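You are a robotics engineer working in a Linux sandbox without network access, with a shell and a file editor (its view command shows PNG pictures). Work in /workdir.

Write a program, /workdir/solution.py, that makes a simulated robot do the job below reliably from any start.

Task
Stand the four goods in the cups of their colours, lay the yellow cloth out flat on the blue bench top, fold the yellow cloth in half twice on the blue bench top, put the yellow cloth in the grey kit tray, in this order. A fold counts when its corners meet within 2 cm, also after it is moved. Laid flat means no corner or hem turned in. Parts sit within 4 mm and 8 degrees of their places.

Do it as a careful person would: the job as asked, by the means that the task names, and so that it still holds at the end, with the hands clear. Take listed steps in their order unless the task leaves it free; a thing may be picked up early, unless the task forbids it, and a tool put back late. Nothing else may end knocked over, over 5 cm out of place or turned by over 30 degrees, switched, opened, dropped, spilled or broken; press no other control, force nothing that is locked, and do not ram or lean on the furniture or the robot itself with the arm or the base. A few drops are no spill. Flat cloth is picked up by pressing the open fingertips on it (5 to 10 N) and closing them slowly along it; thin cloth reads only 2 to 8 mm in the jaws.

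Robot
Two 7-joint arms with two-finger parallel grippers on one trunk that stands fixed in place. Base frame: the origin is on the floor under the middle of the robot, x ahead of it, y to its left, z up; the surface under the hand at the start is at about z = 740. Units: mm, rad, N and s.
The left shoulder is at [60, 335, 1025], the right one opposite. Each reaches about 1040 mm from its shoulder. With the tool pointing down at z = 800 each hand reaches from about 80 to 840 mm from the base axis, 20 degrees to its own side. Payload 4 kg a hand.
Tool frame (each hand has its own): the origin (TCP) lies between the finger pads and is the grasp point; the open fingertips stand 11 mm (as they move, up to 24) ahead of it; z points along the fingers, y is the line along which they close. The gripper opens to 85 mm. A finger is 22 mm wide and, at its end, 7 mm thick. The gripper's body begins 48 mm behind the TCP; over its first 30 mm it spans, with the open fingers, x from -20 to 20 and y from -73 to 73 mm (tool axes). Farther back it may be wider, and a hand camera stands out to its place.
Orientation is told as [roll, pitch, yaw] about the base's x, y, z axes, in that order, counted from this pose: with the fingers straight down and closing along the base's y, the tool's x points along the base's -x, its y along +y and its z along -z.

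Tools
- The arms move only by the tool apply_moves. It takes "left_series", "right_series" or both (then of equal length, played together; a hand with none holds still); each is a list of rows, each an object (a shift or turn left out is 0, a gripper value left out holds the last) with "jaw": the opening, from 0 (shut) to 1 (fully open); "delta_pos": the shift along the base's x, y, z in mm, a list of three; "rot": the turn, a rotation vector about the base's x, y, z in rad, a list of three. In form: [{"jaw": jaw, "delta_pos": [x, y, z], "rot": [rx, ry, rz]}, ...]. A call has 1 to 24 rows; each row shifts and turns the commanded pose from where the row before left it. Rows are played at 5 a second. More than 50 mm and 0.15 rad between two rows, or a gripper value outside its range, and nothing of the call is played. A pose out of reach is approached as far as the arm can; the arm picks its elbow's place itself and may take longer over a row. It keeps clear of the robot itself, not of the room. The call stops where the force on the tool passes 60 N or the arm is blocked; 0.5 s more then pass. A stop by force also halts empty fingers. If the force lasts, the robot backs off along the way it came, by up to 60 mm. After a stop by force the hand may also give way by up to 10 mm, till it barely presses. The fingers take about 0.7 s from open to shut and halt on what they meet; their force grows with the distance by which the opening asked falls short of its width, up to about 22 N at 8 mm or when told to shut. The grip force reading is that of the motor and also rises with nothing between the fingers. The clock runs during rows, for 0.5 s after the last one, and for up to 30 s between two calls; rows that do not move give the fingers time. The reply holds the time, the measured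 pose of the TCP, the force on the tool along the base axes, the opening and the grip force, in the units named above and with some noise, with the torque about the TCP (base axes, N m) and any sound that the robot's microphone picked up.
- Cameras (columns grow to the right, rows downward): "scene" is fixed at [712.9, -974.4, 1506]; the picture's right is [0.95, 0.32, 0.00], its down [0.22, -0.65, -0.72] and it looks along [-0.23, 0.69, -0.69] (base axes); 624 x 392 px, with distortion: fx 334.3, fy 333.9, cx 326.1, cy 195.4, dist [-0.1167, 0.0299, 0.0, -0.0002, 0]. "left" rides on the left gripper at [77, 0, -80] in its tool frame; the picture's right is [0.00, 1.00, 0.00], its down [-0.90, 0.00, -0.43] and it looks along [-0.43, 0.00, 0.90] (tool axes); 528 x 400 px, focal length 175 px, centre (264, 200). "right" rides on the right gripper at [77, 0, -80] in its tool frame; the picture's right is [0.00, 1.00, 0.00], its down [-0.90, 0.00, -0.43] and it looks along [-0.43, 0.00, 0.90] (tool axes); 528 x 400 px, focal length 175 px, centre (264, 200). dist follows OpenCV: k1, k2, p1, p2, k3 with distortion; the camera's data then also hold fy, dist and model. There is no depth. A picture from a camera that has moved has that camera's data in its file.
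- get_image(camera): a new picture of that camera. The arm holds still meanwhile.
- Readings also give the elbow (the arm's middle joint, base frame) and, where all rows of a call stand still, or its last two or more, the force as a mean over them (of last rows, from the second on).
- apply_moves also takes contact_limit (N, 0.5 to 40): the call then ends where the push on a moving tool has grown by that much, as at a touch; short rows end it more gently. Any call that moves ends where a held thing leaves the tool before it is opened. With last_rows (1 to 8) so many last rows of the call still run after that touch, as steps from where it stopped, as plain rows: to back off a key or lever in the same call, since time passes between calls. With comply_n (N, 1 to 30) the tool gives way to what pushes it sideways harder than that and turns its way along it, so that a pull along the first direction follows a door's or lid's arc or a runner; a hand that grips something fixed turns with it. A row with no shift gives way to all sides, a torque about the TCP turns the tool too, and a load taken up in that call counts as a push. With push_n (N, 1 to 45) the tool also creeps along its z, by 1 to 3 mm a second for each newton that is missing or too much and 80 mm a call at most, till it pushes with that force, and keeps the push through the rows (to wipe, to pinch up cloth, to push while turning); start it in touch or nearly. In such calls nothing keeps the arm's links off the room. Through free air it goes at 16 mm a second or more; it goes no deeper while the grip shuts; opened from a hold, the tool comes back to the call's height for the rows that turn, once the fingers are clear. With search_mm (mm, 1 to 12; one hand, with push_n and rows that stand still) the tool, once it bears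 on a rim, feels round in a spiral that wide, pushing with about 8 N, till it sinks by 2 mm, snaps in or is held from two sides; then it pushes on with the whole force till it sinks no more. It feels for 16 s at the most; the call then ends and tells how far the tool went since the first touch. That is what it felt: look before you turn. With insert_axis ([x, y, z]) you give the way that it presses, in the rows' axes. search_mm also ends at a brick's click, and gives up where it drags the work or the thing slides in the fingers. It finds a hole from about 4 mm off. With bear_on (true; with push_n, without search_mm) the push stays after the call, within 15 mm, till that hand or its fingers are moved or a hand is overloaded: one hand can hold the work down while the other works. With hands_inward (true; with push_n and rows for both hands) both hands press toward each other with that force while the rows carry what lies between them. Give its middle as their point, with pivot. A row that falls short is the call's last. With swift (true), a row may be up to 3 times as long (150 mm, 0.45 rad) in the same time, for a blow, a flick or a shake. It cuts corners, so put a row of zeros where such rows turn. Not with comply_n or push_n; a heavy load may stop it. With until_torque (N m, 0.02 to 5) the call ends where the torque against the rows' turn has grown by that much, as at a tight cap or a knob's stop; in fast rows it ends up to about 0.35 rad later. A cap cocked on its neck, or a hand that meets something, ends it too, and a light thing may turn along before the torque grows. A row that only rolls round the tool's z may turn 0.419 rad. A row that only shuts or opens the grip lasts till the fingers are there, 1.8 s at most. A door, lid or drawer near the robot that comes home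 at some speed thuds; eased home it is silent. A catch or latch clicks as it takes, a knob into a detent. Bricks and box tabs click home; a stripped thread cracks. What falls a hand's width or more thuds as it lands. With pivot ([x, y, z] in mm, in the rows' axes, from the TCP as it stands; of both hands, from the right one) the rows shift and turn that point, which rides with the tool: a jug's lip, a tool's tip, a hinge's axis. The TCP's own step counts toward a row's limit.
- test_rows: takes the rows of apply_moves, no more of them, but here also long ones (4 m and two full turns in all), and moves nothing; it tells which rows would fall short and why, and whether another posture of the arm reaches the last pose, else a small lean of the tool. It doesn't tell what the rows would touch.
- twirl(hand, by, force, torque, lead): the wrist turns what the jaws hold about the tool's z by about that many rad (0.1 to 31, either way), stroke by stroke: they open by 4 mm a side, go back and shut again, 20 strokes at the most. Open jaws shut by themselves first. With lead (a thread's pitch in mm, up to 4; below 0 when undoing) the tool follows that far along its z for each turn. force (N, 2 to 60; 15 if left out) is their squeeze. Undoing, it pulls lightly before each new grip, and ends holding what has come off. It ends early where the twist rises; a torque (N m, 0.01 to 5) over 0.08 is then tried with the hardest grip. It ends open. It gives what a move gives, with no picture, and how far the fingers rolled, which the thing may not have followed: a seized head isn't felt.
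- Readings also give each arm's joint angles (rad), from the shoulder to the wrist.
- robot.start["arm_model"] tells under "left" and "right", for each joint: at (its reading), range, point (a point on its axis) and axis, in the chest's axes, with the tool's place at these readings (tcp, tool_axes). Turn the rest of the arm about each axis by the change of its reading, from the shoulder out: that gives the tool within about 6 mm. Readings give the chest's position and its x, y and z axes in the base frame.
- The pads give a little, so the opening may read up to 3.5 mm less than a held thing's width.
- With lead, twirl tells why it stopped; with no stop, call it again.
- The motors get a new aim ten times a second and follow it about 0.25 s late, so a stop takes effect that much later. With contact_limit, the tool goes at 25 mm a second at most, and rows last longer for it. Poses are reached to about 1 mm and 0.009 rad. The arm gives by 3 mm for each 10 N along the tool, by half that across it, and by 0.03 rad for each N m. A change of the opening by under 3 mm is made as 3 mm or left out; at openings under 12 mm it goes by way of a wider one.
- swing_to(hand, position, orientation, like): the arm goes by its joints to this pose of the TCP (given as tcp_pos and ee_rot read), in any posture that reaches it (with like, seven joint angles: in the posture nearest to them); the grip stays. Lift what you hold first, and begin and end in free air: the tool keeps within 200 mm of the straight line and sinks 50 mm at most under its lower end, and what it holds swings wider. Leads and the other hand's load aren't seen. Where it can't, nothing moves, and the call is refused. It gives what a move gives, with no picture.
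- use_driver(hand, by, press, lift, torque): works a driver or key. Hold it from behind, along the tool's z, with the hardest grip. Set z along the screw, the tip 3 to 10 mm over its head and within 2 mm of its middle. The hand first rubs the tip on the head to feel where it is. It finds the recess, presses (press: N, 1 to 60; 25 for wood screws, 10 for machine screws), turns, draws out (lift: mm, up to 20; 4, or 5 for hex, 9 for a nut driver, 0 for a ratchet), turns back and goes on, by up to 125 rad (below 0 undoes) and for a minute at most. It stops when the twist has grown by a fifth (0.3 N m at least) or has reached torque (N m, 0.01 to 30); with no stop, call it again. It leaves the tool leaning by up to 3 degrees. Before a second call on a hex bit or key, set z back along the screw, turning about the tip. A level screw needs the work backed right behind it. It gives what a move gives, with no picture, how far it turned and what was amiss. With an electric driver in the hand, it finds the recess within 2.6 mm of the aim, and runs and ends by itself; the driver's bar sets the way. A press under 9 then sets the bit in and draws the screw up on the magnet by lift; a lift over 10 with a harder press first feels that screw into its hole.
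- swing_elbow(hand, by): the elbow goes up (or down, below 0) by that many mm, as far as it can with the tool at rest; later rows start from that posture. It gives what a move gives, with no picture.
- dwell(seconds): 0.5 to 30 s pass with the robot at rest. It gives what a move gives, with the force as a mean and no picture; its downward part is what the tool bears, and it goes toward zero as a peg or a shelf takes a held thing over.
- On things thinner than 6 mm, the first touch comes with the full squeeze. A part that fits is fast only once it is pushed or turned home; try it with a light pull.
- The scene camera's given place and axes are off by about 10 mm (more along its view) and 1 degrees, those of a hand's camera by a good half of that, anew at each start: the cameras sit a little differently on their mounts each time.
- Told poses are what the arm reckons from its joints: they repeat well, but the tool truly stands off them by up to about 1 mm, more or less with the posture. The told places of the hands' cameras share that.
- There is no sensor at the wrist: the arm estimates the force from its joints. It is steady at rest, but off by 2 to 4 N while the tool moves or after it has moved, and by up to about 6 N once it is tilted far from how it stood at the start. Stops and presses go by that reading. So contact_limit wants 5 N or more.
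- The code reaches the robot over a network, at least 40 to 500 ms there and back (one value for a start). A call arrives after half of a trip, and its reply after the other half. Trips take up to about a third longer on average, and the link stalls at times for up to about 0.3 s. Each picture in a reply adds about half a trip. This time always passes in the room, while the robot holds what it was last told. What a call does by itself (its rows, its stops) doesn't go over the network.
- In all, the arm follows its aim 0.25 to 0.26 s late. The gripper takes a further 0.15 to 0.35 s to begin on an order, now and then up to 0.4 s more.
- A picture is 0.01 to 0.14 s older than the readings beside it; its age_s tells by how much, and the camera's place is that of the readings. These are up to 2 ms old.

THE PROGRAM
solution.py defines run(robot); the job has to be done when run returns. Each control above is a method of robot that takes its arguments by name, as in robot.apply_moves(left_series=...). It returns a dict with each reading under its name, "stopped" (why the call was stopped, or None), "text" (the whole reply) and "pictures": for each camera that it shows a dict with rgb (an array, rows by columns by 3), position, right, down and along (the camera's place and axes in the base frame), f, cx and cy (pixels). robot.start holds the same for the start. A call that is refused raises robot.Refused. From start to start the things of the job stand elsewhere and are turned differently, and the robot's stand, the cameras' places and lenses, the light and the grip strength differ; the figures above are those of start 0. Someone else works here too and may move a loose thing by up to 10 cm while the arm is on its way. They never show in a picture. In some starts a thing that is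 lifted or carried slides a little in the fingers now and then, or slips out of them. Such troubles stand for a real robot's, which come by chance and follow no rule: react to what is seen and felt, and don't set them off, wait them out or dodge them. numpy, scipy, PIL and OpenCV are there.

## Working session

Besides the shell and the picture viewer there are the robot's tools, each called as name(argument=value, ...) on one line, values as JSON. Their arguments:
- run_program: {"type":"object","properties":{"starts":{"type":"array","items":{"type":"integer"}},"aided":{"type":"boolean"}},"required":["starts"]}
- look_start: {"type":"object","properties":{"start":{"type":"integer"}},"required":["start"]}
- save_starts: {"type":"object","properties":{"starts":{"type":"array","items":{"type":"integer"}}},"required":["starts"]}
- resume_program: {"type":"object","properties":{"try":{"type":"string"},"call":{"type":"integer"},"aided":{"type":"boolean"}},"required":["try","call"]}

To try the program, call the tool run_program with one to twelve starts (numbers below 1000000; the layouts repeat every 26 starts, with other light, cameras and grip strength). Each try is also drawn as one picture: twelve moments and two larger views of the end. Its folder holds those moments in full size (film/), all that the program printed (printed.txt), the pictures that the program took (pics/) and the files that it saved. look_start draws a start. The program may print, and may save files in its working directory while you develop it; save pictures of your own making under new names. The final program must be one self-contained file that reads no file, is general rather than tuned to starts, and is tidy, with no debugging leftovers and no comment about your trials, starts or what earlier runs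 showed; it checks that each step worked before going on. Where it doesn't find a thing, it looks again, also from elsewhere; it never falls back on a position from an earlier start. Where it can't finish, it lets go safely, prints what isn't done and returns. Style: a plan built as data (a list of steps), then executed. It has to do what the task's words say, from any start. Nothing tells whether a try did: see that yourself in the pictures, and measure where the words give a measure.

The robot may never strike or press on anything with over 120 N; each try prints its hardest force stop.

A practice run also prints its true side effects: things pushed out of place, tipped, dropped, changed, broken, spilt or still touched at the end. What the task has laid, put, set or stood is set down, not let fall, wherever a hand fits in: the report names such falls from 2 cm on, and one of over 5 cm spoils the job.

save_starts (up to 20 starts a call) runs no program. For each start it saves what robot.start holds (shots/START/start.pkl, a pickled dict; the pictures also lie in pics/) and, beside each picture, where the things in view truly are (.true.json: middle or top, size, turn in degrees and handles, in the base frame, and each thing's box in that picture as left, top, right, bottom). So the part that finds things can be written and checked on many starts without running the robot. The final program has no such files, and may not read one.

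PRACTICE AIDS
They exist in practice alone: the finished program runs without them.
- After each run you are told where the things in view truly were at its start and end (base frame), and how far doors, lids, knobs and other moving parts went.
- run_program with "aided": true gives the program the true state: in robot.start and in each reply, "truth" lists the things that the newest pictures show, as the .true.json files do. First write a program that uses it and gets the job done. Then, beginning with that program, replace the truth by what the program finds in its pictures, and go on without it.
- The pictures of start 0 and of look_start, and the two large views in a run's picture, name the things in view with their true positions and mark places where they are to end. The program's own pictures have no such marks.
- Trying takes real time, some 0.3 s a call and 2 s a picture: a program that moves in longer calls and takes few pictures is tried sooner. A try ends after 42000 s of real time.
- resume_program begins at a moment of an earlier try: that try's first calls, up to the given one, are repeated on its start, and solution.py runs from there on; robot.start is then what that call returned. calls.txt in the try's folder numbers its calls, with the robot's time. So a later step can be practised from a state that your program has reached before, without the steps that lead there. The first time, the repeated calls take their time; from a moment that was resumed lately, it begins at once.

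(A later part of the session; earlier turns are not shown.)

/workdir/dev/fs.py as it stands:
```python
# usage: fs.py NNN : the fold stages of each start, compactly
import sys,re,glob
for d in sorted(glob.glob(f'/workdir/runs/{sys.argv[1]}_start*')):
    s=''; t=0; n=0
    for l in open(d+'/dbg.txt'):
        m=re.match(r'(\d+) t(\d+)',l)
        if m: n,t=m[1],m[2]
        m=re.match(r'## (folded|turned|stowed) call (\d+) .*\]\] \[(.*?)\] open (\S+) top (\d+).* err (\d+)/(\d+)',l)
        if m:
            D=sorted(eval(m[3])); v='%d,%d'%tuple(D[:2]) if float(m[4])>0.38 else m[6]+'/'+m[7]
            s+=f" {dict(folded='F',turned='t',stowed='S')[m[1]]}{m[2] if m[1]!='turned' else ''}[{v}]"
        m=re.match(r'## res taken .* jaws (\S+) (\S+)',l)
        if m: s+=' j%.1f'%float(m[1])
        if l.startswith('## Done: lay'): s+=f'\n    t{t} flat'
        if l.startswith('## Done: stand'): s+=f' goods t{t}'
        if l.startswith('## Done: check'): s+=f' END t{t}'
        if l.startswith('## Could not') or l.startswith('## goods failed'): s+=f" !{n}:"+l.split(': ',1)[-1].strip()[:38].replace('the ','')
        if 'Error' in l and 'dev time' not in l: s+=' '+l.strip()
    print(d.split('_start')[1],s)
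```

```bash
cd /workdir; cat src/73_smooth.py src/74_spread.py src/90_plan.py
```

```text
# ---------------------------------------------------------------- smoothing the cloth with the fingertips

# By how much a corner falls short of a right angle's tip, at most, if it lies flat, and if only its tip stands up.
SHARP, UPRIGHT = 5.0, 8.5


def stroke_poses(hand, way, yaw):
    """Poses of one orientation with the shut fingertips just above the places along a way."""
    rot = max((reaching(hand, at(xy, BENCH_Z), yaw) for xy in way), key=slant).rot
    return [Pose(at(xy, BENCH_Z + 5) - rot[:, 2] * fingertip(0.0), rot, 0.0) for xy in way]


def stroke_options(job, hand, way):
    """The hand's poses along a way at its three best yaws, as (comfort, poses)."""
    options = []
    for twist in np.arange(8) * np.pi / 4:
        poses = stroke_poses(hand, way, heading(way[-1] - way[0]) + twist)
        comfort = min(30.0, 3 * clearance(job, poses), *(ease(hand, pose.pos, pose.rot) for pose in poses))
        options.append((comfort - 6 * abs(np.cos(twist)) - 25 * slant(poses[0]) - 100 * (comfort < 0), poses))
    return sorted(options, key=lambda option: -option[0])[:3]


def plan_strokes(job, ways):
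    """Share two ways out to the hands and turn each hand as suits it best. Returns the comfort and the poses."""
    options = []
    for order in itertools.permutations(ways):
        choices = [stroke_options(job, hand, way) for hand, way in zip(HANDS, order)]
        for (first, left), (second, right) in itertools.product(*choices):
            pairs = [dict(zip(HANDS, poses)) for poses in zip(left, right)]
            gap = min(map(arm_gap, pairs + [hovering(pairs[0]), hovering(pairs[-1])]))
            options.append((first + second + min(gap, 20) - 100 * (gap < 0), {"left": left, "right": right}))
    return max(options, key=lambda option: option[0])


def start_stroke(job, way, push):
    """Touch the cloth at the start of a way with the shut fingertips of the hand that suits it best. Returns that hand
    and its poses along the way at the height of the touch."""
    comfort, hand, poses = max(((comfort - 20 * arm_cost, hand, poses) for arm_cost, hand in enumerate(HANDS)
                                for comfort, poses in stroke_options(job, hand, way)), key=lambda option: option[0])
    if comfort < -50:
        return None, []
    debug_stroke({hand: poses}, push)
    approach(job, {hand: poses[0]})
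    job.go({hand: Pose(), "rows": 3}, push_n=push)
    return hand, [pose._replace(pos=pose.pos + job.arms.pos(hand) - poses[0].pos) for pose in poses]


def end_stroke(job, poses):
    job.go({**{hand: Pose(job.arms.pos(hand) + 40 * UP) for hand in poses}, "step": 20}, hovering(poses))
    look_at_cloth(job)


def tug(job, k):
    """Press a fingertip on the very tip of the cloth's corner k and draw it outward, which opens a pleat behind it."""
    outline = job.cloth
    outward = unit(outline.frame[k] - outline.middle)
    tip = outline.points[np.argmax(outline.points @ outward)]
    hand, poses = start_stroke(job, [tip - 2 * outward, outline.frame[k] + 14 * outward], 4.0)
    if hand:
        job.go({hand: poses[1], "step": 8}, push_n=4.0)
        end_stroke(job, {hand: poses[1]})


def brush(job, k):
    """Sweep a fingertip outward just above the cloth's corner k, which turns a flap on top of it out,
    and press that flat."""
    corner, gap = job.cloth.frame[k], job.cloth.corner_gaps[k]
    hand, poses = start_stroke(job, [corner + depth * unit(job.cloth.middle - corner) for depth in (2 * gap + 28, 12, 2)], 3.0)
    if hand:
        start, end, tip = (Pose(pose.pos + 3 * UP) for pose in poses)
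        job.go({hand: start}, {hand: end, "step": 8})
        job.go({hand: tip, "rows": 4}, push_n=5.0)
        end_stroke(job, {hand: poses[2]})


def corner_spot(outline, k, depth):
    """The place nearest to the frame's corner k that lies this deep inside the outline."""
    corner = outline.frame[k % 4]
    grid = corner + np.stack(np.meshgrid(*[np.arange(-120.0, 121, 3)] * 2), -1).reshape(-1, 2)
    for xy in grid[np.argsort(np.linalg.norm(grid - corner, axis=1))]:
        if outline.depth(xy) >= depth:
            return xy
    return outline.middle


def plan_tow(job, outline, k):
    """Poses for both hands that draw the cloth away by the corners of side k, or None if there is no room for it."""
    first, second = (corner_spot(outline, k + j, 15.0) for j in (0, 1))
    edge = unit(second - first)
    outward = -across(edge)
    wider = np.clip((CLOTH - 35 - norm(second - first)) / 2, 0, 10) * edge
    for distance in (90.0, 65.0, 40.0):
        if cloth_room(job, outline.frame[[k, (k + 1) % 4]] + distance * outward).min() > -12:
            comfort, poses = plan_strokes(job, [[xy, xy + distance / 2 * outward + side * wider, xy + distance * outward + side * wider]
                                               for xy, side in ((first, -1), (second, 1))])
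            if comfort > -50:
                return poses
    return None


def tow(job, k):
    """Press the shut fingertips on the corners of side k and draw the cloth along, which straightens all that trails."""
    arms, poses = job.arms, plan_tow(job, job.cloth, k)
    if not poses:
        return
    debug_stroke(poses)
    approach(job, {hand: path[0] for hand, path in poses.items()})
    job.go({**{hand: Pose() for hand in HANDS}, "rows": 3}, push_n=4.5)
    shifts = {hand: arms.pos(hand) - path[0].pos for hand, path in poses.items()}
    job.go(*({**{hand: Pose(path[k].pos + shifts[hand]) for hand, path in poses.items()}, "step": 12} for k in (1, 2)), push_n=4.5)
    job.cloth_place = job.cloth.middle + (poses["left"][-1].pos - poses["left"][0].pos)[:2]
    end_stroke(job, {hand: path[-1] for hand, path in poses.items()})


def is_square(outline):
    """Whether the outline is the cloth's whole square, with no hem turned in."""
    debug("square?", outline.spread, outline.sides, outline.corner_gaps, outline.raggedness)
    return outline.spread > 0.97 and outline.sides.min() > CLOTH - 11 and outline.raggedness < 5 + 0.7 * outline.corner_gaps.max()


def shortfall(job, k):
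    """By how much the cloth's corner k is blunt; unless it plainly is, look at it closely."""
    if job.cloth.corner_gaps[k] > 14:
        return job.cloth.corner_gaps[k]
    xy = np.minimum(job.cloth.frame[k], [job.bench.far - 100, job.bench.left - 170])
    job.shift(with_parked({"left": overhead(xy, 240)}))
    gap = bluntness(job.look("left"), job.cloth, k)
    debug_corner(job, k, gap)
    return gap


def open_corner(job, way):
    """Work on the corner that lies in a direction until it is sharp. Returns by how much it stays blunt."""
    for remedy in (tug, brush, tug, None):
        k = job.cloth.corner_toward(way)
        gap = shortfall(job, k)
        if not remedy or not SHARP < gap < 36:
            return gap
        remedy(job, k)


def smooth_cloth(job, direction, tolerance):
    """Tow the cloth against the direction of its lay, to the sides and forward while that may help, and open its
    corners. Returns the directions of the corners that stay turned in, or None if it needs another lay anyway."""
    for _ in range(2):
        for way, least in zip((-direction, across(direction), -across(direction), direction), (0.72, 0.85, 0.88, 0.9)):
            if is_square(job.cloth) or job.cloth.spread < least:
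                break
            k = job.cloth.side_toward(way)
            if job.cloth.corner_gaps[[k, (k + 1) % 4]].max() < 26:
                tow(job, k)
        if job.cloth.spread < 0.91 or job.cloth.corner_gaps.max() > 36:
            return None
        blunt = [way for way in job.cloth.frame - job.cloth.middle if open_corner(job, way) > tolerance]
        if blunt or is_square(job.cloth):
            return blunt
    return None
# ---------------------------------------------------------------- spreading the cloth

# One lift and lay: by a "tip" alone, by the two ends of the "length", or by the corners of an "edge";
# a "turn" is a lift by two opposite sides after which the cloth is laid the other side up.
Lift = namedtuple("Lift", "kind hold lay")


def tip_grip(outline, index, opening=48.0):
    """A grip that closes across a tip of the outline."""
    tip = outline.points[index]
    flanks = outline.points[(index + np.r_[-22:-8, 9:23]) % len(outline.points)]
    inward = unit(flanks.mean(0) - tip)
    return Grip(tip + 26 * inward, heading(inward), opening)


def flank_grip(outline, index, partner, opening):
    """A grip on the edge beside a tip, on the side that lies farther from the line to the partner tip."""
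    points = outline.points
    flanks = [points[(index + way * np.array([26, 36, 46])) % len(points)][::way] for way in (1, -1)]
    axis = unit(points[partner] - points[index])
    before, place, after = max(flanks, key=lambda flank: abs(cross(axis, flank[1] - points[index])))
    inward = across(unit(after - before))
    return Grip(place + 12 * inward, heading(inward), opening)


def corner_grip(outline, index, partner, opening):
    """A grip at a corner that closes along the edge toward the partner corner, with the inner finger at rest."""
    if outline.angles(50.0)[index] < 1.2:
        return tip_grip(outline, index)
    corner = outline.points[index]
    edge = unit(outline.points[partner] - corner)
    inward = across(edge) * np.sign(cross(edge, outline.middle - corner))
    xy = corner + edge * (opening / 2 + 5) + 11 * inward
    for _ in range(20):
        inner, outer = (outline.depth(xy + side * opening / 2 * edge) for side in (1, -1))
        if inner < 8:
            xy = xy + 1.5 * inward
        elif outer < 4:
            xy = xy + 1.5 * edge
    return Grip(xy, heading(inward), opening, opening / 2 * edge)


def edge_pairs(outline, last):
    """Pairs of corners, as (cost, first, second), ordered by how much they look like the ends of one of the
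    cloth's own edges. What trailed in the last lay hung lowest, so it is a true corner."""
    points, angles = outline.points, outline.angles(30.0)
    ahead = points @ last.lay.direction if last else np.zeros(len(points))
    ahead = (ahead - ahead.min()) / (200 if outline.spread > 0.92 else 15)
    pairs = []
    for first, second in itertools.permutations(outline.corners, 2):
        chord = points[second] - points[first]
        offsets = cross(outline.between(first, second) - points[first], unit(chord))
        if 210 < norm(chord) < 345 and offsets.max() < 70:
            cost = max(CLOTH - 5 - norm(chord), 3 * (norm(chord) - CLOTH - 8), 0) / 25
            cost += offsets.max() / 12 - offsets.min() / 25 + ahead[[first, second]].min()
            bluntness = np.maximum(np.abs(angles[[first, second]] - np.pi / 2) - 0.2, 0).sum()
            pairs.append((cost + bluntness * (2 if outline.spread > 0.6 else 1), first, second))
    return sorted(pairs)


def has_side_hem(outline, line):
    """Whether nearly flat cloth is narrower along a line than across it. Such a hem stays turned in while the cloth
    hangs from that line, so the cloth is laid askew, for the hands to reach one of its long edges next."""
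    sides = np.roll(outline.sides, -outline.side_toward(across(line)))
    return outline.spread > 0.88 and sides[::2].max() < sides[1::2].min() - 15


def lift_by_two(job, kind, grips):
    """The lift by two grips, laid sideways on, or None if the arms cannot make it."""
    def lays_for(hold):
        body = cross(along(hold.heading), job.cloth.middle - hold.middle)
        signs = [np.sign(body) * (1 if kind == "turn" else -1)] if abs(body) > 40 else [1, -1]
        length = 230.0 if kind == "turn" else 295 * min(1.0, 295 / hold.span)
        width, angles, drags = max(hold.span, CLOTH), [0, 0.3, -0.3], []
        if kind == "edge" and has_side_hem(job.cloth, along(hold.heading)):
            angles = [0.75, -0.75, 0.5, -0.5]
        elif kind == "edge" and job.cloth.spread > 0.8 and -1 in signs:
            drags = plan_drags(job, width, 305.0, (60, 35))
        return drags + plan_landings(job, np.pi / 2 + np.array(angles), hold.span, width, length, [460, 400, 340], signs)

    hold, lay, comfort = best_hold(job, grips, lays_for)
    debug("comfort", comfort)
    return Lift(kind, hold, lay) if comfort > 0 and hold.span > 165 else None


def side_grips(outline, k, share, inset, opening):
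    """Grips that close along side k, at a share of its length, and along the opposite side, straight across."""
    return [Grip(point + inset * inward, heading(inward), opening)
            for point, inward in (outline.side_point(k, share), outline.side_point((k + 2) % 4, 1 - share))]


def lift_to_turn(job, way, opening):
    """The lift that turns the cloth over. It leaves a wide flap with the corner that lies in this direction on top."""
    k = job.cloth.corner_toward(way)
    options = sorted([(k, 0.22), ((k - 1) % 4, 0.78)], key=lambda side: abs(job.cloth.side_point(*side)[1][0]))
    return next(filter(None, (lift_by_two(job, "turn", side_grips(job.cloth, *side, 12.0, opening)) for side in options)), None)


def lift_by_edge(job, last, limit, opening):
    outline = job.cloth
    for cost, first, second in edge_pairs(outline, last)[:4]:
        debug("pair", cost, outline.points[first].round(), outline.points[second].round())
        grips = [corner_grip(outline, first, second, opening), corner_grip(outline, second, first, opening)]
        lift = cost < limit and lift_by_two(job, "edge", grips)
        if lift:
            lift.hold.slack = np.clip(CLOTH - 8 - norm(outline.points[first] - outline.points[second]), 0, 14)
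            return lift
    return None


def lift_by_length(job, last, opening):
    """One grip is taken beside the blunter end, so that the two free corners do not come to lie on each other."""
    outline, points = job.cloth, job.cloth.points
    distances = np.linalg.norm(points[:, None] - points, axis=2)
    ends = np.unravel_index(distances.argmax(), distances.shape)
    if distances.max() < 290:
        return None
    if last.kind == "tip":
        sharp, blunt = sorted(ends, key=lambda end: -points[end] @ last.lay.direction)
    else:
        sharp, blunt = sorted(ends, key=lambda end: outline.angles(60.0)[end])
    second = flank_grip(outline, blunt, sharp, opening) if distances.max() > 350 else tip_grip(outline, blunt)
    return lift_by_two(job, "length", [tip_grip(outline, sharp), second])


def lift_by_tip(job, last, opening, skip):
    """The lift by the tip that trailed last, else by another one, else by a place within the outline,
    leaving out so many that have failed."""
    outline = job.cloth
    merits = np.linalg.norm(outline.points - outline.middle, axis=1) - 12 * outline.angles(24.0)
    if last:
        merits -= outline.points @ last.lay.direction
    tips = sorted({*outline.corners, merits.argmax()}, key=lambda index: -merits[index])
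    grips = [tip_grip(outline, index, opening) for index in tips[:4]]
    grips += [Grip((point + outline.middle) / 2, yaw, opening)
              for point in [outline.middle, *outline.points[tips[:4]]] for yaw in job.tray.yaw + np.array([0, np.pi / 2])]
    lays = plan_landings(job, [0.0, -0.5], 0.0, 220, 410.0, [490, 450, 410], [1])
    holds = (best_hold(job, [grip], lambda _: lays) for grip in grips if outline.depth(grip.xy) > 0)
    lifts = list(itertools.islice((Lift("tip", hold, lay) for hold, lay, comfort in holds if comfort > -5), skip + 1))
    if not lifts:
        raise Trouble("the cloth lies out of reach")
    return lifts[skip % len(lifts)]


def next_lift(job, history, misses, blunt):
    """Choose how to lift the cloth next. Hung from one tip, it shows a true corner; hung by its length, a second
    one next to it; hung by these two, it opens. A narrow grip takes the top layer alone but may miss."""
    spread, last, kinds = job.cloth.spread, (history or [None])[-1], [lift.kind for lift in history]
    opening = (44.0 if spread > 0.85 else 40.0 if spread > 0.56 else 36.0) + 5 * min(misses, 4)
    lift = blunt and lift_to_turn(job, blunt[0], opening)
    patience = 9 if spread > 0.8 else 6
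    if spread > 0.56 and kinds[-patience:] != ["edge"] * patience or kinds[-1:] == ["length"]:
        lift = lift or lift_by_edge(job, last, 9.0, opening)
    elif kinds[-1:] != ["edge"]:
        lift = lift_by_edge(job, last, 1.2, opening)
    # Where the first rounds have not opened the cloth, it is hung from two tips in turn.
    second_tip = kinds.count("tip") > 2 and kinds[-1] == "tip" != kinds[-2]
    if not lift and kinds[-1:] != ["length"] and "tip" in kinds[-3:] and not second_tip:
        lift = lift_by_length(job, last, opening)
    return lift or lift_by_tip(job, last, (40.0 if kinds.count("tip") > 1 else 48.0) + 6 * min(misses, 5), misses // 2)


def spread_cloth(job):
    """Lift and lay the cloth, each time by better corners, and smooth it until it lies flat and ready to fold."""
    history, misses = [], 0
    for _ in range(40):
        try:
            look_at_cloth(job)
            last = history[-1] if history else None
            turns, blunt = [lift.kind for lift in history].count("turn"), None
            if not last or last.kind != "turn":
                blunt = smooth_cloth(job, last.lay.direction if last else along(0.0), UPRIGHT + 4 * (turns > 3))
            if blunt == [] and plan_first_fold(job):
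                return
            lift = next_lift(job, history, misses, blunt)
            debug_hold(lift.hold, lift.lay, lift.kind)
            if not pinch(job, lift.hold):
                misses += 1
                continue
            hang_and_lay(job, lift.hold, lift.lay)
            open_hands(job, {hand: SIDE[hand] * norm(grip.draw) * along(lift.lay.heading)
                             for hand, grip in lift.hold.grips.items()}, 56.0)
            history, misses = history + [lift], 0
            job.cloth_place = lift.lay.end - (205 if lift.kind == "tip" else 140) * lift.lay.direction
        except Trouble as trouble:
            note(f"The cloth needs another try: {trouble}.")
            free_hands(job)
            history, misses = [], misses + 1
            if misses > 7:
                break
    raise Trouble("the cloth does not lie flat")
# ---------------------------------------------------------------- the plan

def stand_clear(job):
    """Check that the goods still stand in their cups, and take the hands away."""
    check_cups(job)
    if len(job.seated) < len(GOODS):
        stand_goods(job)
    job.shift(PARKED)


def leave_cloth(job):
    free_hands(job)
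    look_at_cloth(job)


# After trouble in a step, the hands let go by its release and it is tried again; if the cloth is spoilt,
# the plan goes on so many steps back.
Step = namedtuple("Step", "title action release back tries")

PLAN = [
    Step("find the bench and the tray", get_bearings, Job.unwind, back=0, tries=2),
    Step("stand the four goods in their cups", stand_goods, free_carrier, back=0, tries=3),
    Step("lay the cloth out flat", spread_cloth, free_hands, back=0, tries=2),
    Step("fold the cloth in half", fold_once, leave_cloth, back=1, tries=7),
    Step("fold the cloth in half again", fold_again, leave_cloth, back=2, tries=6),
    Step("put the cloth in the tray", stow_cloth, leave_cloth, back=3, tries=5),
    Step("check the tray and stand clear", stand_clear, free_carrier, back=0, tries=2),
]


def run(robot):
    job, index, failures = Job(robot), 0, [0] * len(PLAN)
    while index < len(PLAN):
        step = PLAN[index]
        try:
            step.action(job)
            note(f"Done: {step.title}.")
            index += 1
        except Trouble as trouble:
            note(f"Could not {step.title}: {trouble}.")
            with contextlib.suppress(Trouble):
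                step.release(job)
            failures[index] += 1
            if failures[index] == step.tries:
                with contextlib.suppress(Trouble):
                    job.shift(PARKED)
                note("Not done: " + "; ".join(step.title for step in PLAN[index:]) + ".")
                return
            index -= step.back if isinstance(trouble, Spoilt) else 0
```

```bash
cd /workdir; cat src/10_head.py src/20_arms.py; cat exp/dbg.py
```

```text
"""Stand four goods in their cups, spread a cloth, fold it twice and lay it in the tray.

Lengths are in mm and angles in rad, in the robot's base frame unless said otherwise.
The job is the list PLAN at the end of this file; run() works through it.
"""
import contextlib
import itertools
from collections import namedtuple
from functools import cached_property

import cv2
import numpy as np
from scipy.ndimage import gaussian_filter1d, map_coordinates, minimum_filter1d
from scipy.optimize import least_squares
from scipy.spatial.transform import Rotation

HANDS = ("left", "right")
SIDE = {"left": 1.0, "right": -1.0}
UP = np.array([0.0, 0.0, 1.0])
BENCH_Z = 740.0


class Trouble(Exception):
    """A step cannot go on as planned."""


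class Spoilt(Trouble):
    """The cloth has lost its shape and has to be spread anew."""


def note(*words):
    """Tell how the job is going."""
    print(*words)


def norm(v):
    return float(np.linalg.norm(v))


def unit(v):
    v = np.asarray(v, float)
    return v / max(norm(v), 1e-9)


def wrap(angle):
    return (angle + np.pi) % (2 * np.pi) - np.pi


def heading(v):
    return float(np.arctan2(v[1], v[0]))


def along(angle):
    return np.array([np.cos(angle), np.sin(angle)])


def across(v):
    """A level vector turned a quarter turn to the left."""
    return np.array([-v[1], v[0]])


def turned(v, angle):
    """Level vectors (one or many) turned to the left."""
    return np.asarray(v, float) @ np.array([along(angle), across(along(angle))])


def at(xy, z):
    """Level coordinates (one point or many) raised to a height."""
    xy = np.asarray(xy, float)[..., :2]
    return np.concatenate([xy, np.broadcast_to(np.asarray(z, float)[..., None], xy.shape[:-1] + (1,))], -1)


def turn(rotvec):
    return Rotation.from_rotvec(rotvec).as_matrix()
# ---------------------------------------------------------------- arms

FINGERS_DOWN = np.diag([-1.0, 1.0, -1.0])
JAW_MAX = 85.0
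UPPER_ARM, FOREARM, WRIST_TO_TCP = 421.0, 314.0, 309.5
SHOULDER = {hand: np.array([60.0, 335.0 * SIDE[hand], 1025.0]) for hand in HANDS}

Pose = namedtuple("Pose", "pos rot jaw", defaults=(None, None, None))
Posture = namedtuple("Posture", "elbow wrist span bend roll")


def fingertip(opening):
    """How far the fingertips stand ahead of the TCP; they swing forward as they shut."""
    return np.sqrt(57.5 ** 2 - (opening / 2 - 5.5) ** 2) - 33.0


def tool(yaw, pitch=0.0, lean=(0.0, 0.0)):
    """Tool axes: pitched about the closing line, turned by yaw, then leant so that the fingers
    point toward the level vector lean, by its length."""
    return turn([lean[1], -lean[0], 0.0]) @ turn(UP * yaw) @ turn([0.0, pitch, 0.0]) @ FINGERS_DOWN


def yaw_of(rot):
    return heading(rot[:, 1]) - np.pi / 2


def posture(hand, pos, rot):
    """Roughly how the arm stands at a pose, with the elbow up."""
    wrist = pos - WRIST_TO_TCP * rot[:, 2] - SHOULDER[hand]
    span = min(norm(wrist), UPPER_ARM + FOREARM - 1.0)
    out = unit(wrist)
    ahead = (span ** 2 + UPPER_ARM ** 2 - FOREARM ** 2) / (2 * span)
    elbow = ahead * out + np.sqrt(max(UPPER_ARM ** 2 - ahead ** 2, 0.0)) * unit(UP - out * out[2])
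    forearm = unit(span * out - elbow)
    hinge = unit(np.cross(forearm, rot[:, 2]))
    roll = np.arctan2(-SIDE[hand] * hinge @ rot[:, 0], -hinge @ rot[:, 1])
    bend = np.arccos(np.clip(forearm @ rot[:, 2], -1, 1))
    return Posture(SHOULDER[hand] + elbow, SHOULDER[hand] + wrist, norm(wrist), float(bend), float(roll))


def ease(hand, pos, rot):
    """How far a pose lies inside the arm's comfortable range, in mm (below 0: outside it)."""
    _, _, span, bend, roll = posture(hand, pos, rot)
    return min(722.0 - span, span - 275.0, 200 * (1.92 - bend), 200 * (bend - 0.3), 200 * (2.95 - abs(roll)))


def roll_room(hand, poses):
    """Like ease, for the wrist's roll on the way through several poses."""
    return 200 * (2.95 - np.abs(np.unwrap([posture(hand, pose.pos, pose.rot).roll for pose in poses])).max())


def arm_gap(poses):
    """Roughly the least distance between the two arms."""
    balls = []
    for hand, pose in poses.items():
        elbow, wrist = posture(hand, pose.pos, pose.rot)[:2]
        middles = np.r_[np.linspace(pose.pos - 60 * pose.rot[:, 2], wrist, 7), np.linspace(wrist, elbow, 8),
                        pose.pos + np.array([[75.0, 0, -87], [62, 0, -150]]) @ pose.rot.T]
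        balls.append((middles, np.r_[60, 60, 60, 62, 66, 70, 70, [60] * 8, 36, 45]))
    (a, radii_a), (b, radii_b) = balls
    return float((np.linalg.norm(a[:, None] - b, axis=2) - radii_a[:, None] - radii_b).min())


def drawn_in(hand, pose):
    """The pose moved level toward the shoulder as far as the arm's length requires."""
    wrist = pose.pos - WRIST_TO_TCP * pose.rot[:, 2] - SHOULDER[hand]
    excess = norm(wrist[:2]) - np.sqrt(max(728.0 ** 2 - wrist[2] ** 2, 0.0))
    return pose._replace(pos=pose.pos - max(excess, 0.0) * unit(at(wrist, 0.0)))


class Chain:
    """One arm's joints. It follows a path with the least joint motion, so its elbow wanders."""

    def __init__(self, model, chest):
        self.at, self.ranges, self.points, self.axes, self.tcp = (np.array(model[key], float)
                                                                  for key in ("at", "range", "point", "axis", "tcp"))
        self.chest = np.array(chest, float)

    def frames(self, joints):
        """A point on each joint's axis, these axes, and the TCP."""
        rot, shift, points, axes = np.eye(3), self.chest, [], []
        for point, axis, own in zip(self.points, self.axes, turn(self.axes * (joints - self.at)[:, None])):
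            points.append(rot @ point + shift)
            axes.append(rot @ axis)
            rot = rot @ own
            shift = points[-1] - rot @ point
        return np.array(points), np.array(axes), rot @ self.tcp + shift

    def after(self, joints, row):
        """The joints after a row."""
        for _ in range(3):
            points, axes, tcp = self.frames(joints)
            jacobian = np.c_[np.cross(axes, tcp - points) / 1000, axes]
            twist = np.r_[np.divide(row["delta_pos"], 1000), row["rot"]] / 3
            joints = joints + jacobian @ np.linalg.solve(jacobian.T @ jacobian + 1e-5 * np.eye(6), twist)
        return joints

    def strays(self, joints, wall):
        """Whether the elbow should be brought back to its highest place: near the side wall, a joint's end or a straight wrist,
        or when it has swung far, the hand is in free air and the upper arm would not then stand upright."""
        points, _, tcp = self.frames(joints)
        elbow, out = points[3] - points[1], unit(points[5] - points[1])
        aside = elbow - (elbow @ out) * out
        top = unit(UP - out * out[2])
        highest, swivel = elbow - aside + norm(aside) * top, np.arccos(np.clip(unit(aside) @ top, -1, 1))
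        if points[3][1] > wall - 85 and elbow[1] > highest[1] + 20:
            return True
        if (np.abs(self.ranges - joints[:, None]).min() < 0.1 or joints[5] < 0.35) and swivel > 0.15:
            return True
        return swivel > 0.35 and norm(aside) > 90 and tcp[2] > BENCH_Z + 85 and highest[:2] @ unit(out[:2]) > 110


class Arms:
    """Moves the hands along straight legs between absolute poses and keeps the latest readings."""

    def __init__(self, robot):
        self.robot = robot
        self.state = robot.start
        self.chains = {hand: Chain(self.state["arm_model"][hand], self.state["chest position"]) for hand in HANDS}
        self.side_wall, self.cramped = np.inf, set()

    def pos(self, hand):
        return np.array(self.state[hand + "_tcp_pos"], float)

    def rot(self, hand):
        return Rotation.from_euler("xyz", self.state[hand + "_ee_rot"]).as_matrix() @ FINGERS_DOWN

    def opening(self, hand):
        return float(self.state[hand + "_gripper_width"])

    def tip(self, hand):
        return self.pos(hand) + self.rot(hand)[:, 2] * fingertip(self.opening(hand))

    def force(self, hand):
        return np.array(self.state.get(hand + "_mean force", self.state[hand + "_contact_force"]), float)

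    def call(self, control, **arguments):
        try:
            self.state = getattr(self.robot, control)(**arguments)
        except self.robot.Refused as refusal:
            raise Trouble(f"{control} was refused: {refusal}") from refusal
        return self.state

    @staticmethod
    def _turns(hand, start, goal, joint):
        """Split a change of orientation into a roll about the tool's axis, taken the way round that
        the last joint allows from its present angle, and a tilt."""
        tilt = np.cross(start.rot[:, 2], goal.rot[:, 2])
        tilt = unit(tilt) * np.arctan2(norm(tilt), start.rot[:, 2] @ goal.rot[:, 2])
        rest = start.rot.T @ turn(-tilt) @ goal.rot
        roll = np.arctan2(rest[1, 0], rest[0, 0])
        if abs(roll) > 0.7:
            change = posture(hand, goal.pos, goal.rot).roll - joint
            roll += 2 * np.pi * np.round((SIDE[hand] * change - roll) / (2 * np.pi))
        return roll, tilt

    def trace(self, legs):
        """The poses, row by row, of legs given as dicts: hand -> Pose, 'step' (mm a row), 'rows' (at least)."""
        hands = [hand for hand in HANDS if any(hand in leg for leg in legs)]
        path = {hand: [Pose(self.pos(hand), self.rot(hand))] for hand in hands}
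        joints = {hand: self.state[hand + "_joint angles"][6] for hand in hands}
        for leg in legs:
            count, changes = leg.get("rows", 1), {}
            for hand in hands:
                start, goal = path[hand][-1], leg.get(hand, Pose())
                goal = Pose(start.pos if goal.pos is None else np.asarray(goal.pos, float),
                            start.rot if goal.rot is None else goal.rot, goal.jaw)
                roll, tilt = self._turns(hand, start, goal, joints[hand])
                changes[hand] = start, goal, roll, tilt
                count = max(count, int(np.ceil(norm(goal.pos - start.pos) / leg.get("step", 48.0))),
                            int(np.ceil(np.hypot(roll, norm(tilt)) / 0.145)))
            for count in itertools.count(count):
                rows = {hand: [drawn_in(hand, Pose(start.pos + share * (goal.pos - start.pos),
                                                   turn(share * tilt) @ start.rot @ turn(UP * share * roll), goal.jaw))
                               for share in np.arange(1, count + 1) / count]
                        for hand, (start, goal, roll, tilt) in changes.items()}
                if all(norm(a.pos - b.pos) < 49.5 for h in hands for a, b in zip(path[h][-1:] + rows[h], rows[h])):
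                    break
            for hand in hands:
                path[hand] += rows[hand]
                joints[hand] = np.unwrap([joints[hand]] + [posture(hand, pose.pos, pose.rot).roll for pose in rows[hand]])[-1]
        return path

    def _steady_rows(self, hand, rows, least):
        """How many of the rows, and at least so many, can be played before the elbow strays."""
        joints = np.array(self.state[hand + "_joint angles"], float)
        for count, row in enumerate(rows):
            if count >= least and self.chains[hand].strays(joints, self.side_wall):
                return count
            joints = self.chains[hand].after(joints, row)
        return len(rows)

    def move(self, *legs, **options):
        """Play the legs, and raise the elbows on the way where they stray. Returns why the robot stopped
        or fell short, or None."""
        series = {}
        for hand, poses in self.trace(legs).items():
            rows = series[hand] = []
            for before, after in zip(poses, poses[1:]):
                rows.append({"delta_pos": (after.pos - before.pos).tolist(),
                             "rot": Rotation.from_matrix(after.rot @ before.rot.T).as_rotvec().tolist()})
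                if after.jaw is not None:
                    rows[-1]["jaw"] = float(np.clip(after.jaw / JAW_MAX, 0.0, 1.0))
        least = dict.fromkeys(series, 24 if options else 1)
        while total := len(next(iter(series.values()))):
            size = int(np.ceil(total / np.ceil(total / 24)))
            steady = {hand: self._steady_rows(hand, rows[:size], least[hand]) for hand, rows in series.items()}
            count = min(steady.values())
            reply = self.call("apply_moves", **{hand + "_series": rows[:count] for hand, rows in series.items()}, **options)
            short = [key for key in reply if "out of reach" in key]
            self.cramped |= {hand for hand in series if any(hand in key for key in short) or reply[hand + "_joint angles"][5] < 0
                             or "blocked" in (reply["stopped"] or "")}
            if reply["stopped"] or short:
                return reply["stopped"] or short[0]
            for hand in series:
                if steady[hand] < min(size, count + 3):
                    if self.call("swing_elbow", hand=hand, by=200.0)["stopped"]:
                        return self.state["stopped"]
                    least[hand] = 2 if norm(np.subtract(self.state[hand + "_elbow"], reply[hand + "_elbow"])) > 10 else 8
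                series[hand] = series[hand][count:]
        return None
# ======== dev helpers for the cloth stage
import os
_LIMIT = 1600
VAR = dict(slide=6.0, bitel=19.0, w=66.0, deep=26.0, slack=1.0, splay=0.45, flop=25.0, tray=0.6, tilt=0.4, pics=True)
def truth(job):
    for e in _LOG[::-1]:
        for t in e[1].get('truth') or []:
            if 'own_corners' in t: return t
def debug_tell(job, label, outline=None):
    t = truth(job)
    if not t: note(label, 'call', len(_LOG) - 1); return
    c = np.array(t['own_corners'])
    d = [norm(c[k] - c[(k + 1) % 4]) for k in range(4)] + [norm(c[0] - c[2]), norm(c[1] - c[3])]
    note(label, 'call', len(_LOG) - 1, c.astype(int).tolist(), np.round(d).astype(int).tolist(), 'open', t['lies_open'], 'top', t['top_z'], 'err %.0f/%.0f' % (max(d), max(norm((a - b)[:2]) for a in c for b in c)))
def debug_look(job, hands, label):
    t = truth(job); a = job.arms
    if t:
        c = np.array(t['own_corners']); c = c[np.argsort(c[:, 2])]
        note('res', label, 'call', len(_LOG), 'rel', (c - a.tip('right')).round().astype(int).tolist(), 'jaws', a.opening('right'), a.opening('left'), 'tip', a.tip('right').round(), 'F', a.force('right').round())
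    if VAR['pics']:
        for h in hands.split(): job.look(h)
def debug_corner(job, k, gap):
    note('corner', len(_LOG) - 1, k, gap)
def debug_hold(hold, lay, kind='fold'):
    note('hold', len(_LOG) - 1, {h: [*np.round(g.xy, 1).tolist(), round(float(g.yaw), 2), g.opening] for h, g in hold.grips.items()}, 'span', hold.span, 'lay', lay.end, lay.direction, round(norm(lay.end - lay.stops[0].middle)), kind, 'slack', hold.slack, 'drag' if lay.over_edge else 'land')
def debug_stroke(poses, push=0):
    note('stroke', [[(p.pos + p.rot[:, 2] * fingertip(0.0))[:2].round().astype(int).tolist() for p in path] for path in poses.values()], 'comfort', 0, [round(slant(p[0]), 2) for p in poses.values()])
def soft_goods(job):
    try: stand_goods(job)
    except Trouble as t: note('goods failed', t); free_carrier(job)
PLAN[1] = PLAN[1]._replace(action=soft_goods)
```

```bash
cd /workdir; cat src/50_job.py src/30_views.py; python3 dev/fs.py 079 | cut -c1-200 | head -150
```

```text
# ---------------------------------------------------------------- what the robot knows, and looking around

def hand_boxes(opening):
    """The hand as boxes in tool axes: their middles and half sizes."""
    tip, half = fingertip(opening), opening / 2
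    spans = [((-20, 20), (-max(half + 31, 58), max(half + 31, 58)), (-78, -48)),    # body
             ((-42, 42), (-62, 62), (-105, -78)),
             ((-62, 46), (-46, 46), (-330, -105)),                                # wrist
             ((35, 108), (-16, 16), (-112, -62)),                                 # camera
             ((35, 95), (-48, 48), (-180, -120))]
    for s in (-1, 1):
        spans += [((-11, 11), sorted((s * half, s * (half + 9))), (tip - 22, tip)),
                  ((-13, 13), sorted((s * half, s * (half + 17))), (tip - 42, tip - 22)),
                  ((-20, 20), sorted((s * half, s * (half + 31))), (-48, tip - 42))]
    spans = np.array(spans, float)
    return spans.mean(2), (spans[..., 1] - spans[..., 0]) / 2


def hand_corners(pose):
    middles, halves = hand_boxes(pose.jaw)
    signs = np.array(list(itertools.product((-1, 1), repeat=3)))
    return pose.pos + (middles[:, None] + halves[:, None] * signs).reshape(-1, 3) @ pose.rot.T


def hand_gap(pose, points, boxes=slice(None)):
    """The least distance from the hand to any of the points."""
    if not len(points):
        return 99.0
    middles, halves = hand_boxes(pose.jaw)
    over = np.abs(((points - pose.pos) @ pose.rot)[:, None] - middles[boxes]) - halves[boxes]
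    return float((np.linalg.norm(np.maximum(over, 0), axis=2) + np.minimum(over.max(2), 0)).min())


TRAVEL_Z = BENCH_Z + 135  # fingertips at this height pass over every good


def above(pose, z=TRAVEL_Z):
    """The pose raised until the lowest part of the hand is at z."""
    return pose._replace(pos=pose.pos + UP * (z - hand_corners(pose)[:, 2].min()))


class Job:
    """The robot together with all that it has found out."""

    def __init__(self, robot):
        self.robot, self.arms = robot, Arms(robot)
        self.cameras, self.views = {}, []
        for hand in HANDS:
            picture = robot.start["pictures"][hand]
            self.cameras[hand] = Camera(picture, self.arms.pos(hand))
            self.cameras[hand].balance(picture)
            self.views.append(View(hand, self.cameras[hand], picture, self.arms.pos(hand)))
        self.bench = self.tray = None
        self.goods, self.load = {}, None
        self.seated, self.lost, self.upset = set(), set(), set()    # colours of goods
        self.heap = np.zeros((0, 3))
        self.cloth = self.crease = None      # the cloth's outline, and the side of it that is its last fold
        self.cloth_place = np.array([500.0, 200.0])
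        self.overhang = False                # whether held cloth may hang beyond the bench's edge
        self.missed_folds = 0

    def look(self, hand):
        picture = self.robot.get_image(camera=hand)["pictures"][hand]
        self.views = self.views[-15:] + [View(hand, self.cameras[hand], picture, self.arms.pos(hand))]
        return self.views[-1]

    def pose(self, hand):
        return Pose(self.arms.pos(hand), self.arms.rot(hand), self.arms.opening(hand))

    def go(self, *legs, **options):
        """Move, and treat any stop as trouble."""
        stopped = self.arms.move(*legs, **options)
        if stopped:
            raise Trouble(stopped)

    def draw_back(self, leg):
        """Move open hands off the cloth; that it leaves them on the way is no trouble."""
        if self.arms.move(leg):
            self.go(leg)

    def rise(self, hand):
        """A leg straight up to where the hand passes over all goods, if it is not there yet."""
        here = self.pose(hand)
        return {hand: Pose(at(here.pos, max(here.pos[2], above(here).pos[2])))}

    def travel(self, hand, goal):
        """Legs that take the empty hand over everything to a pose above the goods."""
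        start = self.rise(hand)[hand].pos
        path = self.arms.trace([{hand: Pose(start)}, {hand: goal}])[hand]
        lowest = min(hand_corners(pose._replace(jaw=goal.jaw))[:, 2].min() for pose in path if pose.pos[2] > start[2] - 1 or pose.jaw is not None)
        extra = UP * max(0.0, TRAVEL_Z - 5 - lowest)
        return [{hand: Pose(start + extra)}, {hand: goal._replace(pos=goal.pos + extra)}, {hand: goal}]

    def shift(self, goals):
        """Take both hands over the goods to their goals: together, or one after the other if that keeps the arms apart."""
        def gap(legs):
            path = self.arms.trace(legs)
            return min(15.0, *(arm_gap(dict(zip(HANDS, poses))) for poses in zip(path["left"][1:], path["right"][1:])))

        rise = {**self.rise("left"), **self.rise("right")}
        orders = [[goals]] + [[{hand: goals[hand]} for hand in order] for order in itertools.permutations(HANDS)]
        self.go(*max(([rise] + legs for legs in orders), key=gap), {})

    def unwind(self):
        """Lift each empty hand whose arm has fallen short of a pose, been blocked or bent its wrist the wrong way,
        and swing that arm back to how it stood at first."""
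        start = self.robot.start
        for hand in sorted(self.arms.cramped):
            self.arms.move({hand: Pose(at(self.arms.pos(hand), max(self.arms.pos(hand)[2], TRAVEL_Z + 80)))})
            if self.arms.pos(hand)[2] > TRAVEL_Z + 60:
                with contextlib.suppress(Trouble):
                    self.arms.call("swing_to", hand=hand, position=list(start[hand + "_tcp_pos"]),
                                   orientation=list(start[hand + "_ee_rot"]), like=list(start[hand + "_joint angles"]))
        self.arms.cramped.clear()

    def look_from(self, hand, pose):
        self.go(*self.travel(hand, pose), {})
        return self.look(hand)

    def wall_gap(self, pose):
        """The least distance from the hand to the walls behind and left of the bench."""
        return float(self.bench.margins(hand_corners(pose))[:, [1, 3]].min())

    def obstacles(self, without=None):
        """Points on the tray and on the goods."""
        ahead, left = (np.linspace(-half, half, int(half / 4)) for half in TRAY_HALF)
        rim = [self.tray.point(u, v) for u in ahead for v in left[[0, -1]]]
        rim += [self.tray.point(u, v) for u in (ahead[0], CUP_ROW - 35, ahead[-1]) for v in left]
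        cups = [self.tray.cup(colour) + (radius + 2) * circle(16) for colour, (_, radius) in CUPS.items()]
        goods = [placing.cloud() for colour, placing in self.goods.items() if colour != without]
        return np.concatenate([at(rim, TRAY_RIM_Z), at(np.concatenate(cups), CUP_RIM_Z)] + goods)

    def resting(self, hand):
        """A pose high up at the hand's own side, out of the other hand's way."""
        y = min(self.bench.left - 190, 340.0) if hand == "left" else -400.0
        return Pose(np.array([400.0, y, 1080.0]), tool(SIDE[hand] * 1.2), JAW_MAX)


def viewpoint(hand, xy, z, yaw, pitch=0.0):
    """A pose from which the hand's camera has xy well in view, drawn in until the arm reaches it."""
    rot = tool(yaw, pitch)
    pos = at(xy, z) + at(along(yaw), 0.0) * (77 - (z + 80 - BENCH_Z) * np.tan(0.36 - pitch))
    for _ in range(60):
        if ease(hand, pos, rot) > 0:
            break
        outward = unit(at(pos - SHOULDER[hand], 0.0))
        pos = pos + 10 * outward * (1 if norm((pos - SHOULDER[hand])[:2]) < 450 else -1)
    return Pose(pos, rot, JAW_MAX)


def facing(hand, xy, twist):
    """The yaw that points away from the hand's shoulder toward xy, twisted the way that its wrist turns."""
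    return heading(xy - SHOULDER[hand][:2]) + SIDE[hand] * twist


def bench_tour(job, height=1020.0):
    """Pictures from above that together cover the bench."""
    bench = job.bench
    for hand, y in (("right", bench.right + 250), ("right", bench.right + 500), ("left", bench.left - 280)):
        for x in (bench.near + 180, bench.far - 150):
            xy = np.array([x, y])
            other = HANDS[hand == "left"]
            job.go({hand: Pose(at(job.arms.pos(hand), max(job.arms.pos(hand)[2], TRAVEL_Z + 40)))},
                   {hand: viewpoint(hand, xy, height, facing(hand, xy, 0.5)), other: job.resting(other)}, {})
            yield job.look(hand)


def trace_heap(views, bench):
    """Points that are yellow in every picture that shows them."""
    grid = np.stack(np.meshgrid(np.arange(bench.near, bench.far, 12.0), np.arange(bench.right, bench.left, 12.0),
                                BENCH_Z + np.array([8.0, 30, 50, 70])), -1).reshape(-1, 3)
    yellow, bare = np.zeros(len(grid)), np.zeros(len(grid))
    for view in views:
        pixels = view.project(grid)
        yellow += view.inside(pixels) * sample(view.mask("yellow"), pixels)
        bare += view.inside(pixels) * sample(view.mask("blue"), pixels)
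    return grid[(yellow > 1.5) & (bare < 0.5)]


def get_bearings(job):
    """Look at the cups and the bench's edges from several poses, and calibrate both cameras on them."""
    job.bench = rough_bench(job.views)
    job.arms.side_wall = job.bench.left
    found = next(filter(None, map(spot_cups, itertools.chain(job.views[-1:], bench_tour(job)))), None)
    if not found:
        raise Trouble("the tray's cups were not found")
    job.tray = found[0]
    for _ in range(3):
        cups = job.tray.point(CUP_ROW, 0)
        end = np.array([(job.bench.near + job.bench.far) / 2 - 60, job.bench.left - 230])
        views = []
        for z, twist, pitch in ((1000, 0.25, 0.0), (880, 0.25, 0.25), (880, 1.6, 0.1), (880, 3.1, 0.1)):
            left = Pose(at([np.clip(end[0], 420, 600), min(end[1], 330)], z + 15), tool(twist + 0.4 * (twist < 3), 0.0), JAW_MAX)
            job.go({"right": viewpoint("right", cups, z, facing("right", cups, twist), pitch), "left": left}, {})
            views += [job.look(hand) for hand in HANDS]
        job.bench, job.tray, agreement = calibrate(views, job.cameras)
        if agreement > 0.85:
            job.arms.side_wall = job.bench.left
            job.heap = trace_heap(views, job.bench)
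            if len(job.heap):
                job.cloth_place = job.heap[:, :2].mean(0)
            return
    raise Trouble("the cameras could not be calibrated")
# ---------------------------------------------------------------- pictures

BENCH_COLOUR = np.array([88.0, 116.0, 142.0])
# Hue (degrees), half width of the hue band, least saturation.
HUES = {"red": (1, 12, 0.42), "orange": (24, 10, 0.45), "yellow": (52, 16, 0.3), "teal": (180, 15, 0.5),
        "blue": (210, 12, 0.24), "purple": (263, 24, 0.38)}


def sample(image, pixels):
    """Bilinear values of a picture or mask at (column, row) positions."""
    where = [pixels[..., 1], pixels[..., 0]]
    if image.ndim == 3:
        return np.stack([sample(image[..., k], pixels) for k in range(image.shape[2])], -1)
    return map_coordinates(image, where, order=1, mode="nearest", output=np.float32)


def disc(radius):
    return cv2.getStructuringElement(cv2.MORPH_ELLIPSE, (2 * radius + 1, 2 * radius + 1))


class Camera:
    """A hand's camera: its told mount, its colour balance and the correction found by calibration
    (shift and turn in its own axes, and the relative error of the focal length)."""

    def __init__(self, picture, tcp):
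        self.mount = np.array([picture[k] for k in ("right", "down", "along")]) @ (picture["position"] - tcp)
        self.fix = np.zeros(7)
        self.gain = np.ones(3, np.float32)

    def balance(self, picture):
        """Scale the colours so that the bench top gets its usual blue."""
        hsv = cv2.cvtColor(picture["rgb"].astype(np.float32) / 255, cv2.COLOR_RGB2HSV)
        bluish = (np.abs(hsv[..., 0] - 210) < 18) & (hsv[..., 1] > 0.17) & (hsv[..., 2] > 0.25)
        if bluish.sum() > 2000:
            bluish &= hsv[..., 1] > 0.75 * np.percentile(hsv[..., 1][bluish], 90)
            self.gain = (BENCH_COLOUR / np.median(picture["rgb"][bluish], 0)).astype(np.float32)


class View:
    """One picture of a hand's camera with the pose it was taken from."""

    def __init__(self, hand, camera, picture, tcp):
        self.hand, self.camera, self.tcp = hand, camera, np.array(tcp, float)
        self.told_axes = np.array([picture[k] for k in ("right", "down", "along")], float)
        self.told_focal, self.centre = picture["f"], np.array([picture["cx"], picture["cy"]], float)
        rgb = picture["rgb"]
        if np.any(picture.get("dist", 0)):
            lens = np.array([[picture["f"], 0, picture["cx"]], [0, picture["fy"], picture["cy"]], [0, 0, 1]])
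            square = lens.copy()
            square[1, 1] = picture["f"]
            rgb = cv2.undistort(rgb, lens, np.asarray(picture["dist"], float), None, square)
        self.rgb = rgb.astype(np.float32) * camera.gain / 255
        self.size = np.array(rgb.shape[1::-1])
        self._masks = {}

    def frame(self, fix=None):
        fix = self.camera.fix if fix is None else fix
        return (self.tcp + (self.camera.mount + fix[:3]) @ self.told_axes,
                turn(-fix[3:6]) @ self.told_axes, self.told_focal * (1 + fix[6]))

    @property
    def eye(self):
        return self.frame()[0]

    def project(self, points, fix=None):
        eye, axes, focal = self.frame(fix)
        local = (points - eye) @ axes.T
        return local[..., :2] / np.maximum(local[..., 2:], 1.0) * focal + self.centre

    def on_level(self, pixels, z, fix=None):
        """Where the rays through pixels meet the level z."""
        eye, axes, focal = self.frame(fix)
        rays = at((np.asarray(pixels, float) - self.centre) / focal, 1.0) @ axes
        return eye[:2] + rays[..., :2] * ((z - eye[2]) / np.minimum(rays[..., 2], -0.02))[..., None]

    def inside(self, pixels, border=2):
        return np.all((pixels >= border) & (pixels <= self.size - 1 - border), -1)

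    @cached_property
    def hsv(self):
        return cv2.cvtColor(cv2.GaussianBlur(self.rgb, (0, 0), 0.7), cv2.COLOR_RGB2HSV)

    def mask(self, colour):
        if colour not in self._masks:
            hue, width, least = HUES[colour]
            h, s, v = cv2.split(self.hsv)
            self._masks[colour] = ((np.abs((h - hue + 180) % 360 - 180) < width) & (s > least)
                                   & (v > (0.2 if colour == "blue" else 0.12))).astype(np.uint8)
        return self._masks[colour]

    @cached_property
    def backdrop(self):
        """Mask of greys that are neither as dark as the fingers nor as light as a label."""
        _, s, v = cv2.split(self.hsv)
        return ((s < 0.3) & (v > 0.14) & (v < 0.5)).astype(np.uint8)

    def fill(self, points, grow=0):
        """Mask of the convex hull of points in space."""
        image = np.zeros(self.size[::-1], np.uint8)
        pixels = np.clip(self.project(points.reshape(-1, 3)), -4000, 4000)
        cv2.fillConvexPoly(image, cv2.convexHull(np.round(pixels * 8).astype(np.int32)), 1, shift=3)
        return cv2.dilate(image, disc(grow)) if grow else image

    def outline(self, mask):
        """Points on the border of a mask, moved to where the colour is half way between both sides,
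        and their outward normals."""
        contours = cv2.findContours(mask, cv2.RETR_EXTERNAL, cv2.CHAIN_APPROX_NONE)[0]
        points = np.concatenate([c[:, 0] for c in contours if len(c) > 8] + [np.zeros((0, 2))]).astype(float)
        points = points[self.inside(points, 5)]
        soft = cv2.GaussianBlur(mask.astype(np.float32), (0, 0), 1.5)
        normals = -np.stack([sample(cv2.Sobel(soft, cv2.CV_32F, *k), points) for k in ((1, 0), (0, 1))], 1)
        normals /= np.linalg.norm(normals, axis=1, keepdims=True) + 1e-6
        steps = np.linspace(-2.5, 3.5, 13)
        colours = sample(self.rgb, points[:, None] + steps[:, None] * normals[:, None])
        colours -= colours.mean(2, keepdims=True)
        contrast = colours[:, :2].mean(1) - colours[:, -2:].mean(1)
        share = np.einsum("nsk,nk->ns", colours - colours[:, -2:].mean(1, keepdims=True), contrast)
        share = np.clip(share / ((contrast ** 2).sum(1, keepdims=True) + 1e-6), 0, 1)
        return points + normals * (steps[0] - 0.25 + 0.5 * share.sum(1))[:, None], normals


def circle(count):
    angles = np.arange(count) * 2 * np.pi / count
    return np.stack([np.cos(angles), np.sin(angles)], 1)
117  goods t224
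    t466 flat F252[10,12] t[10,13] t[11,12] t[9,12] t[8,12] !284:folds are uneven.
    t1133 flat F529[8,20] t[7,19] t[18,20] t[17,19] t[16,20] !558:folds are uneven.
118  goods t217
    t379 flat !209:fingers missed cloth.
    t434 flat F239[3,10] t[4,10] t[6,10] j2.4 F283[15/14] t[17/16] t[20/16] j2.8 S322[264/264] !321:cloth is not all in tray.
    t1331 flat F602[6,11] t[6,12] t[11,21] j2.4 F648[27/25] t[29/28] t[31/29] j1.6 S687[104,115] !686:cloth is not all in tray.
119  goods t220
    t915 flat !440:fingers missed cloth.
    t982 flat F470[3,9] t[2,10] t[2,9] !491:fingers missed crease. !499:fingers missed crease. !507:fingers missed crease. !515:fingers missed crease. !523:fingers missed crease. !531:fingers missed c
120  goods t146
    t499 flat F279[7,7] t[7,8] t[7,22] j2.9 !308:stopped in row 15 (left hand): hel !335:folds are uneven.
    t1056 flat F533[4,15] t[4,15] t[5,16] t[5,19] t[5,18] j2.6 F599[20/19] t[16/15] t[18/16] j4.5 S638[18/18] END t1320
121  goods t183
    t530 flat F275[4,8] t[4,9] t[4,12] j2.9 !298:stopped in row 7 (left hand): held !308:folds are uneven.
    t880 flat !405:fingers missed cloth.
    t952 flat F444[17,26] t[15,28] t[17,27] j2.6 F493[70/69] !492:folds are uneven.
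    t1367 flat F623[13,16] t[13,16] !633:folds are uneven.
122  goods t162
    t533 flat F277[11,17] t[11,13] t[12,14] j2.3 F331[19/13] t[18/12] t[21/9] j3.3 S371[24/23] END t780
123  goods t139
    t347 flat F211[3,8] t[3,7] t[3,8] j2.4 F260[13/9] t[14/11] t[15/11] j4.0 S303[15/15] !302:folds are uneven.
    t1588 flat
124  goods t180
    t421 flat F239[8,13] t[8,13] t[9,14] j2.6 !269:stopped in row 11 (left hand): hel !279:folds are uneven.
    t798 flat F387[5,10] t[6,10] t[6,10] j2.6 F435[17/17] t[17/16] t[28/16] j4.5 S478[19/19] END t1038
125  goods t140
    t511 flat F266[7,8] t[7,7] t[8,8] t[8,12] j2.8 F320[17/16] t[18/16] t[19/16] j4.1 S363[18/18] !362:folds are uneven.
    t1417 flat F666[4,11] t[4,12] t[5,12] t[5,11] j2.4 F714[15/15] t[13/13] t[17/13] j4.1
126  goods t204
    t352 flat F197[6,10] t[7,10] t[9,12] j2.2 F243[18/17] t[17/17] t[17/16] j3.3 S285[14/13] !284:folds are uneven.
127  goods t130
    t776 flat !374:fingers missed cloth.
    t812 flat F397[2,4] t[2,5] t[2,6] !425:fingers missed crease. !437:fingers missed crease. t[2,7] t[3,7] !469:fingers missed crease. !481:fingers missed crease. !493:fingers missed crease. !505:fin
140  goods t383
    t744 flat F388[3,4] t[3,4] t[3,6] j2.3 F437[19/9] t[17/9] t[27/11] t[21/9] j2.8 S485[209/208] !484:cloth is not all in tray.
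    t1281 flat F607[5,8] t[3,8] t[3,8] j2.3 F663[7/7] t[8/8] t[9/8] j3.7 S702[12/11] !701:folds are uneven.
```

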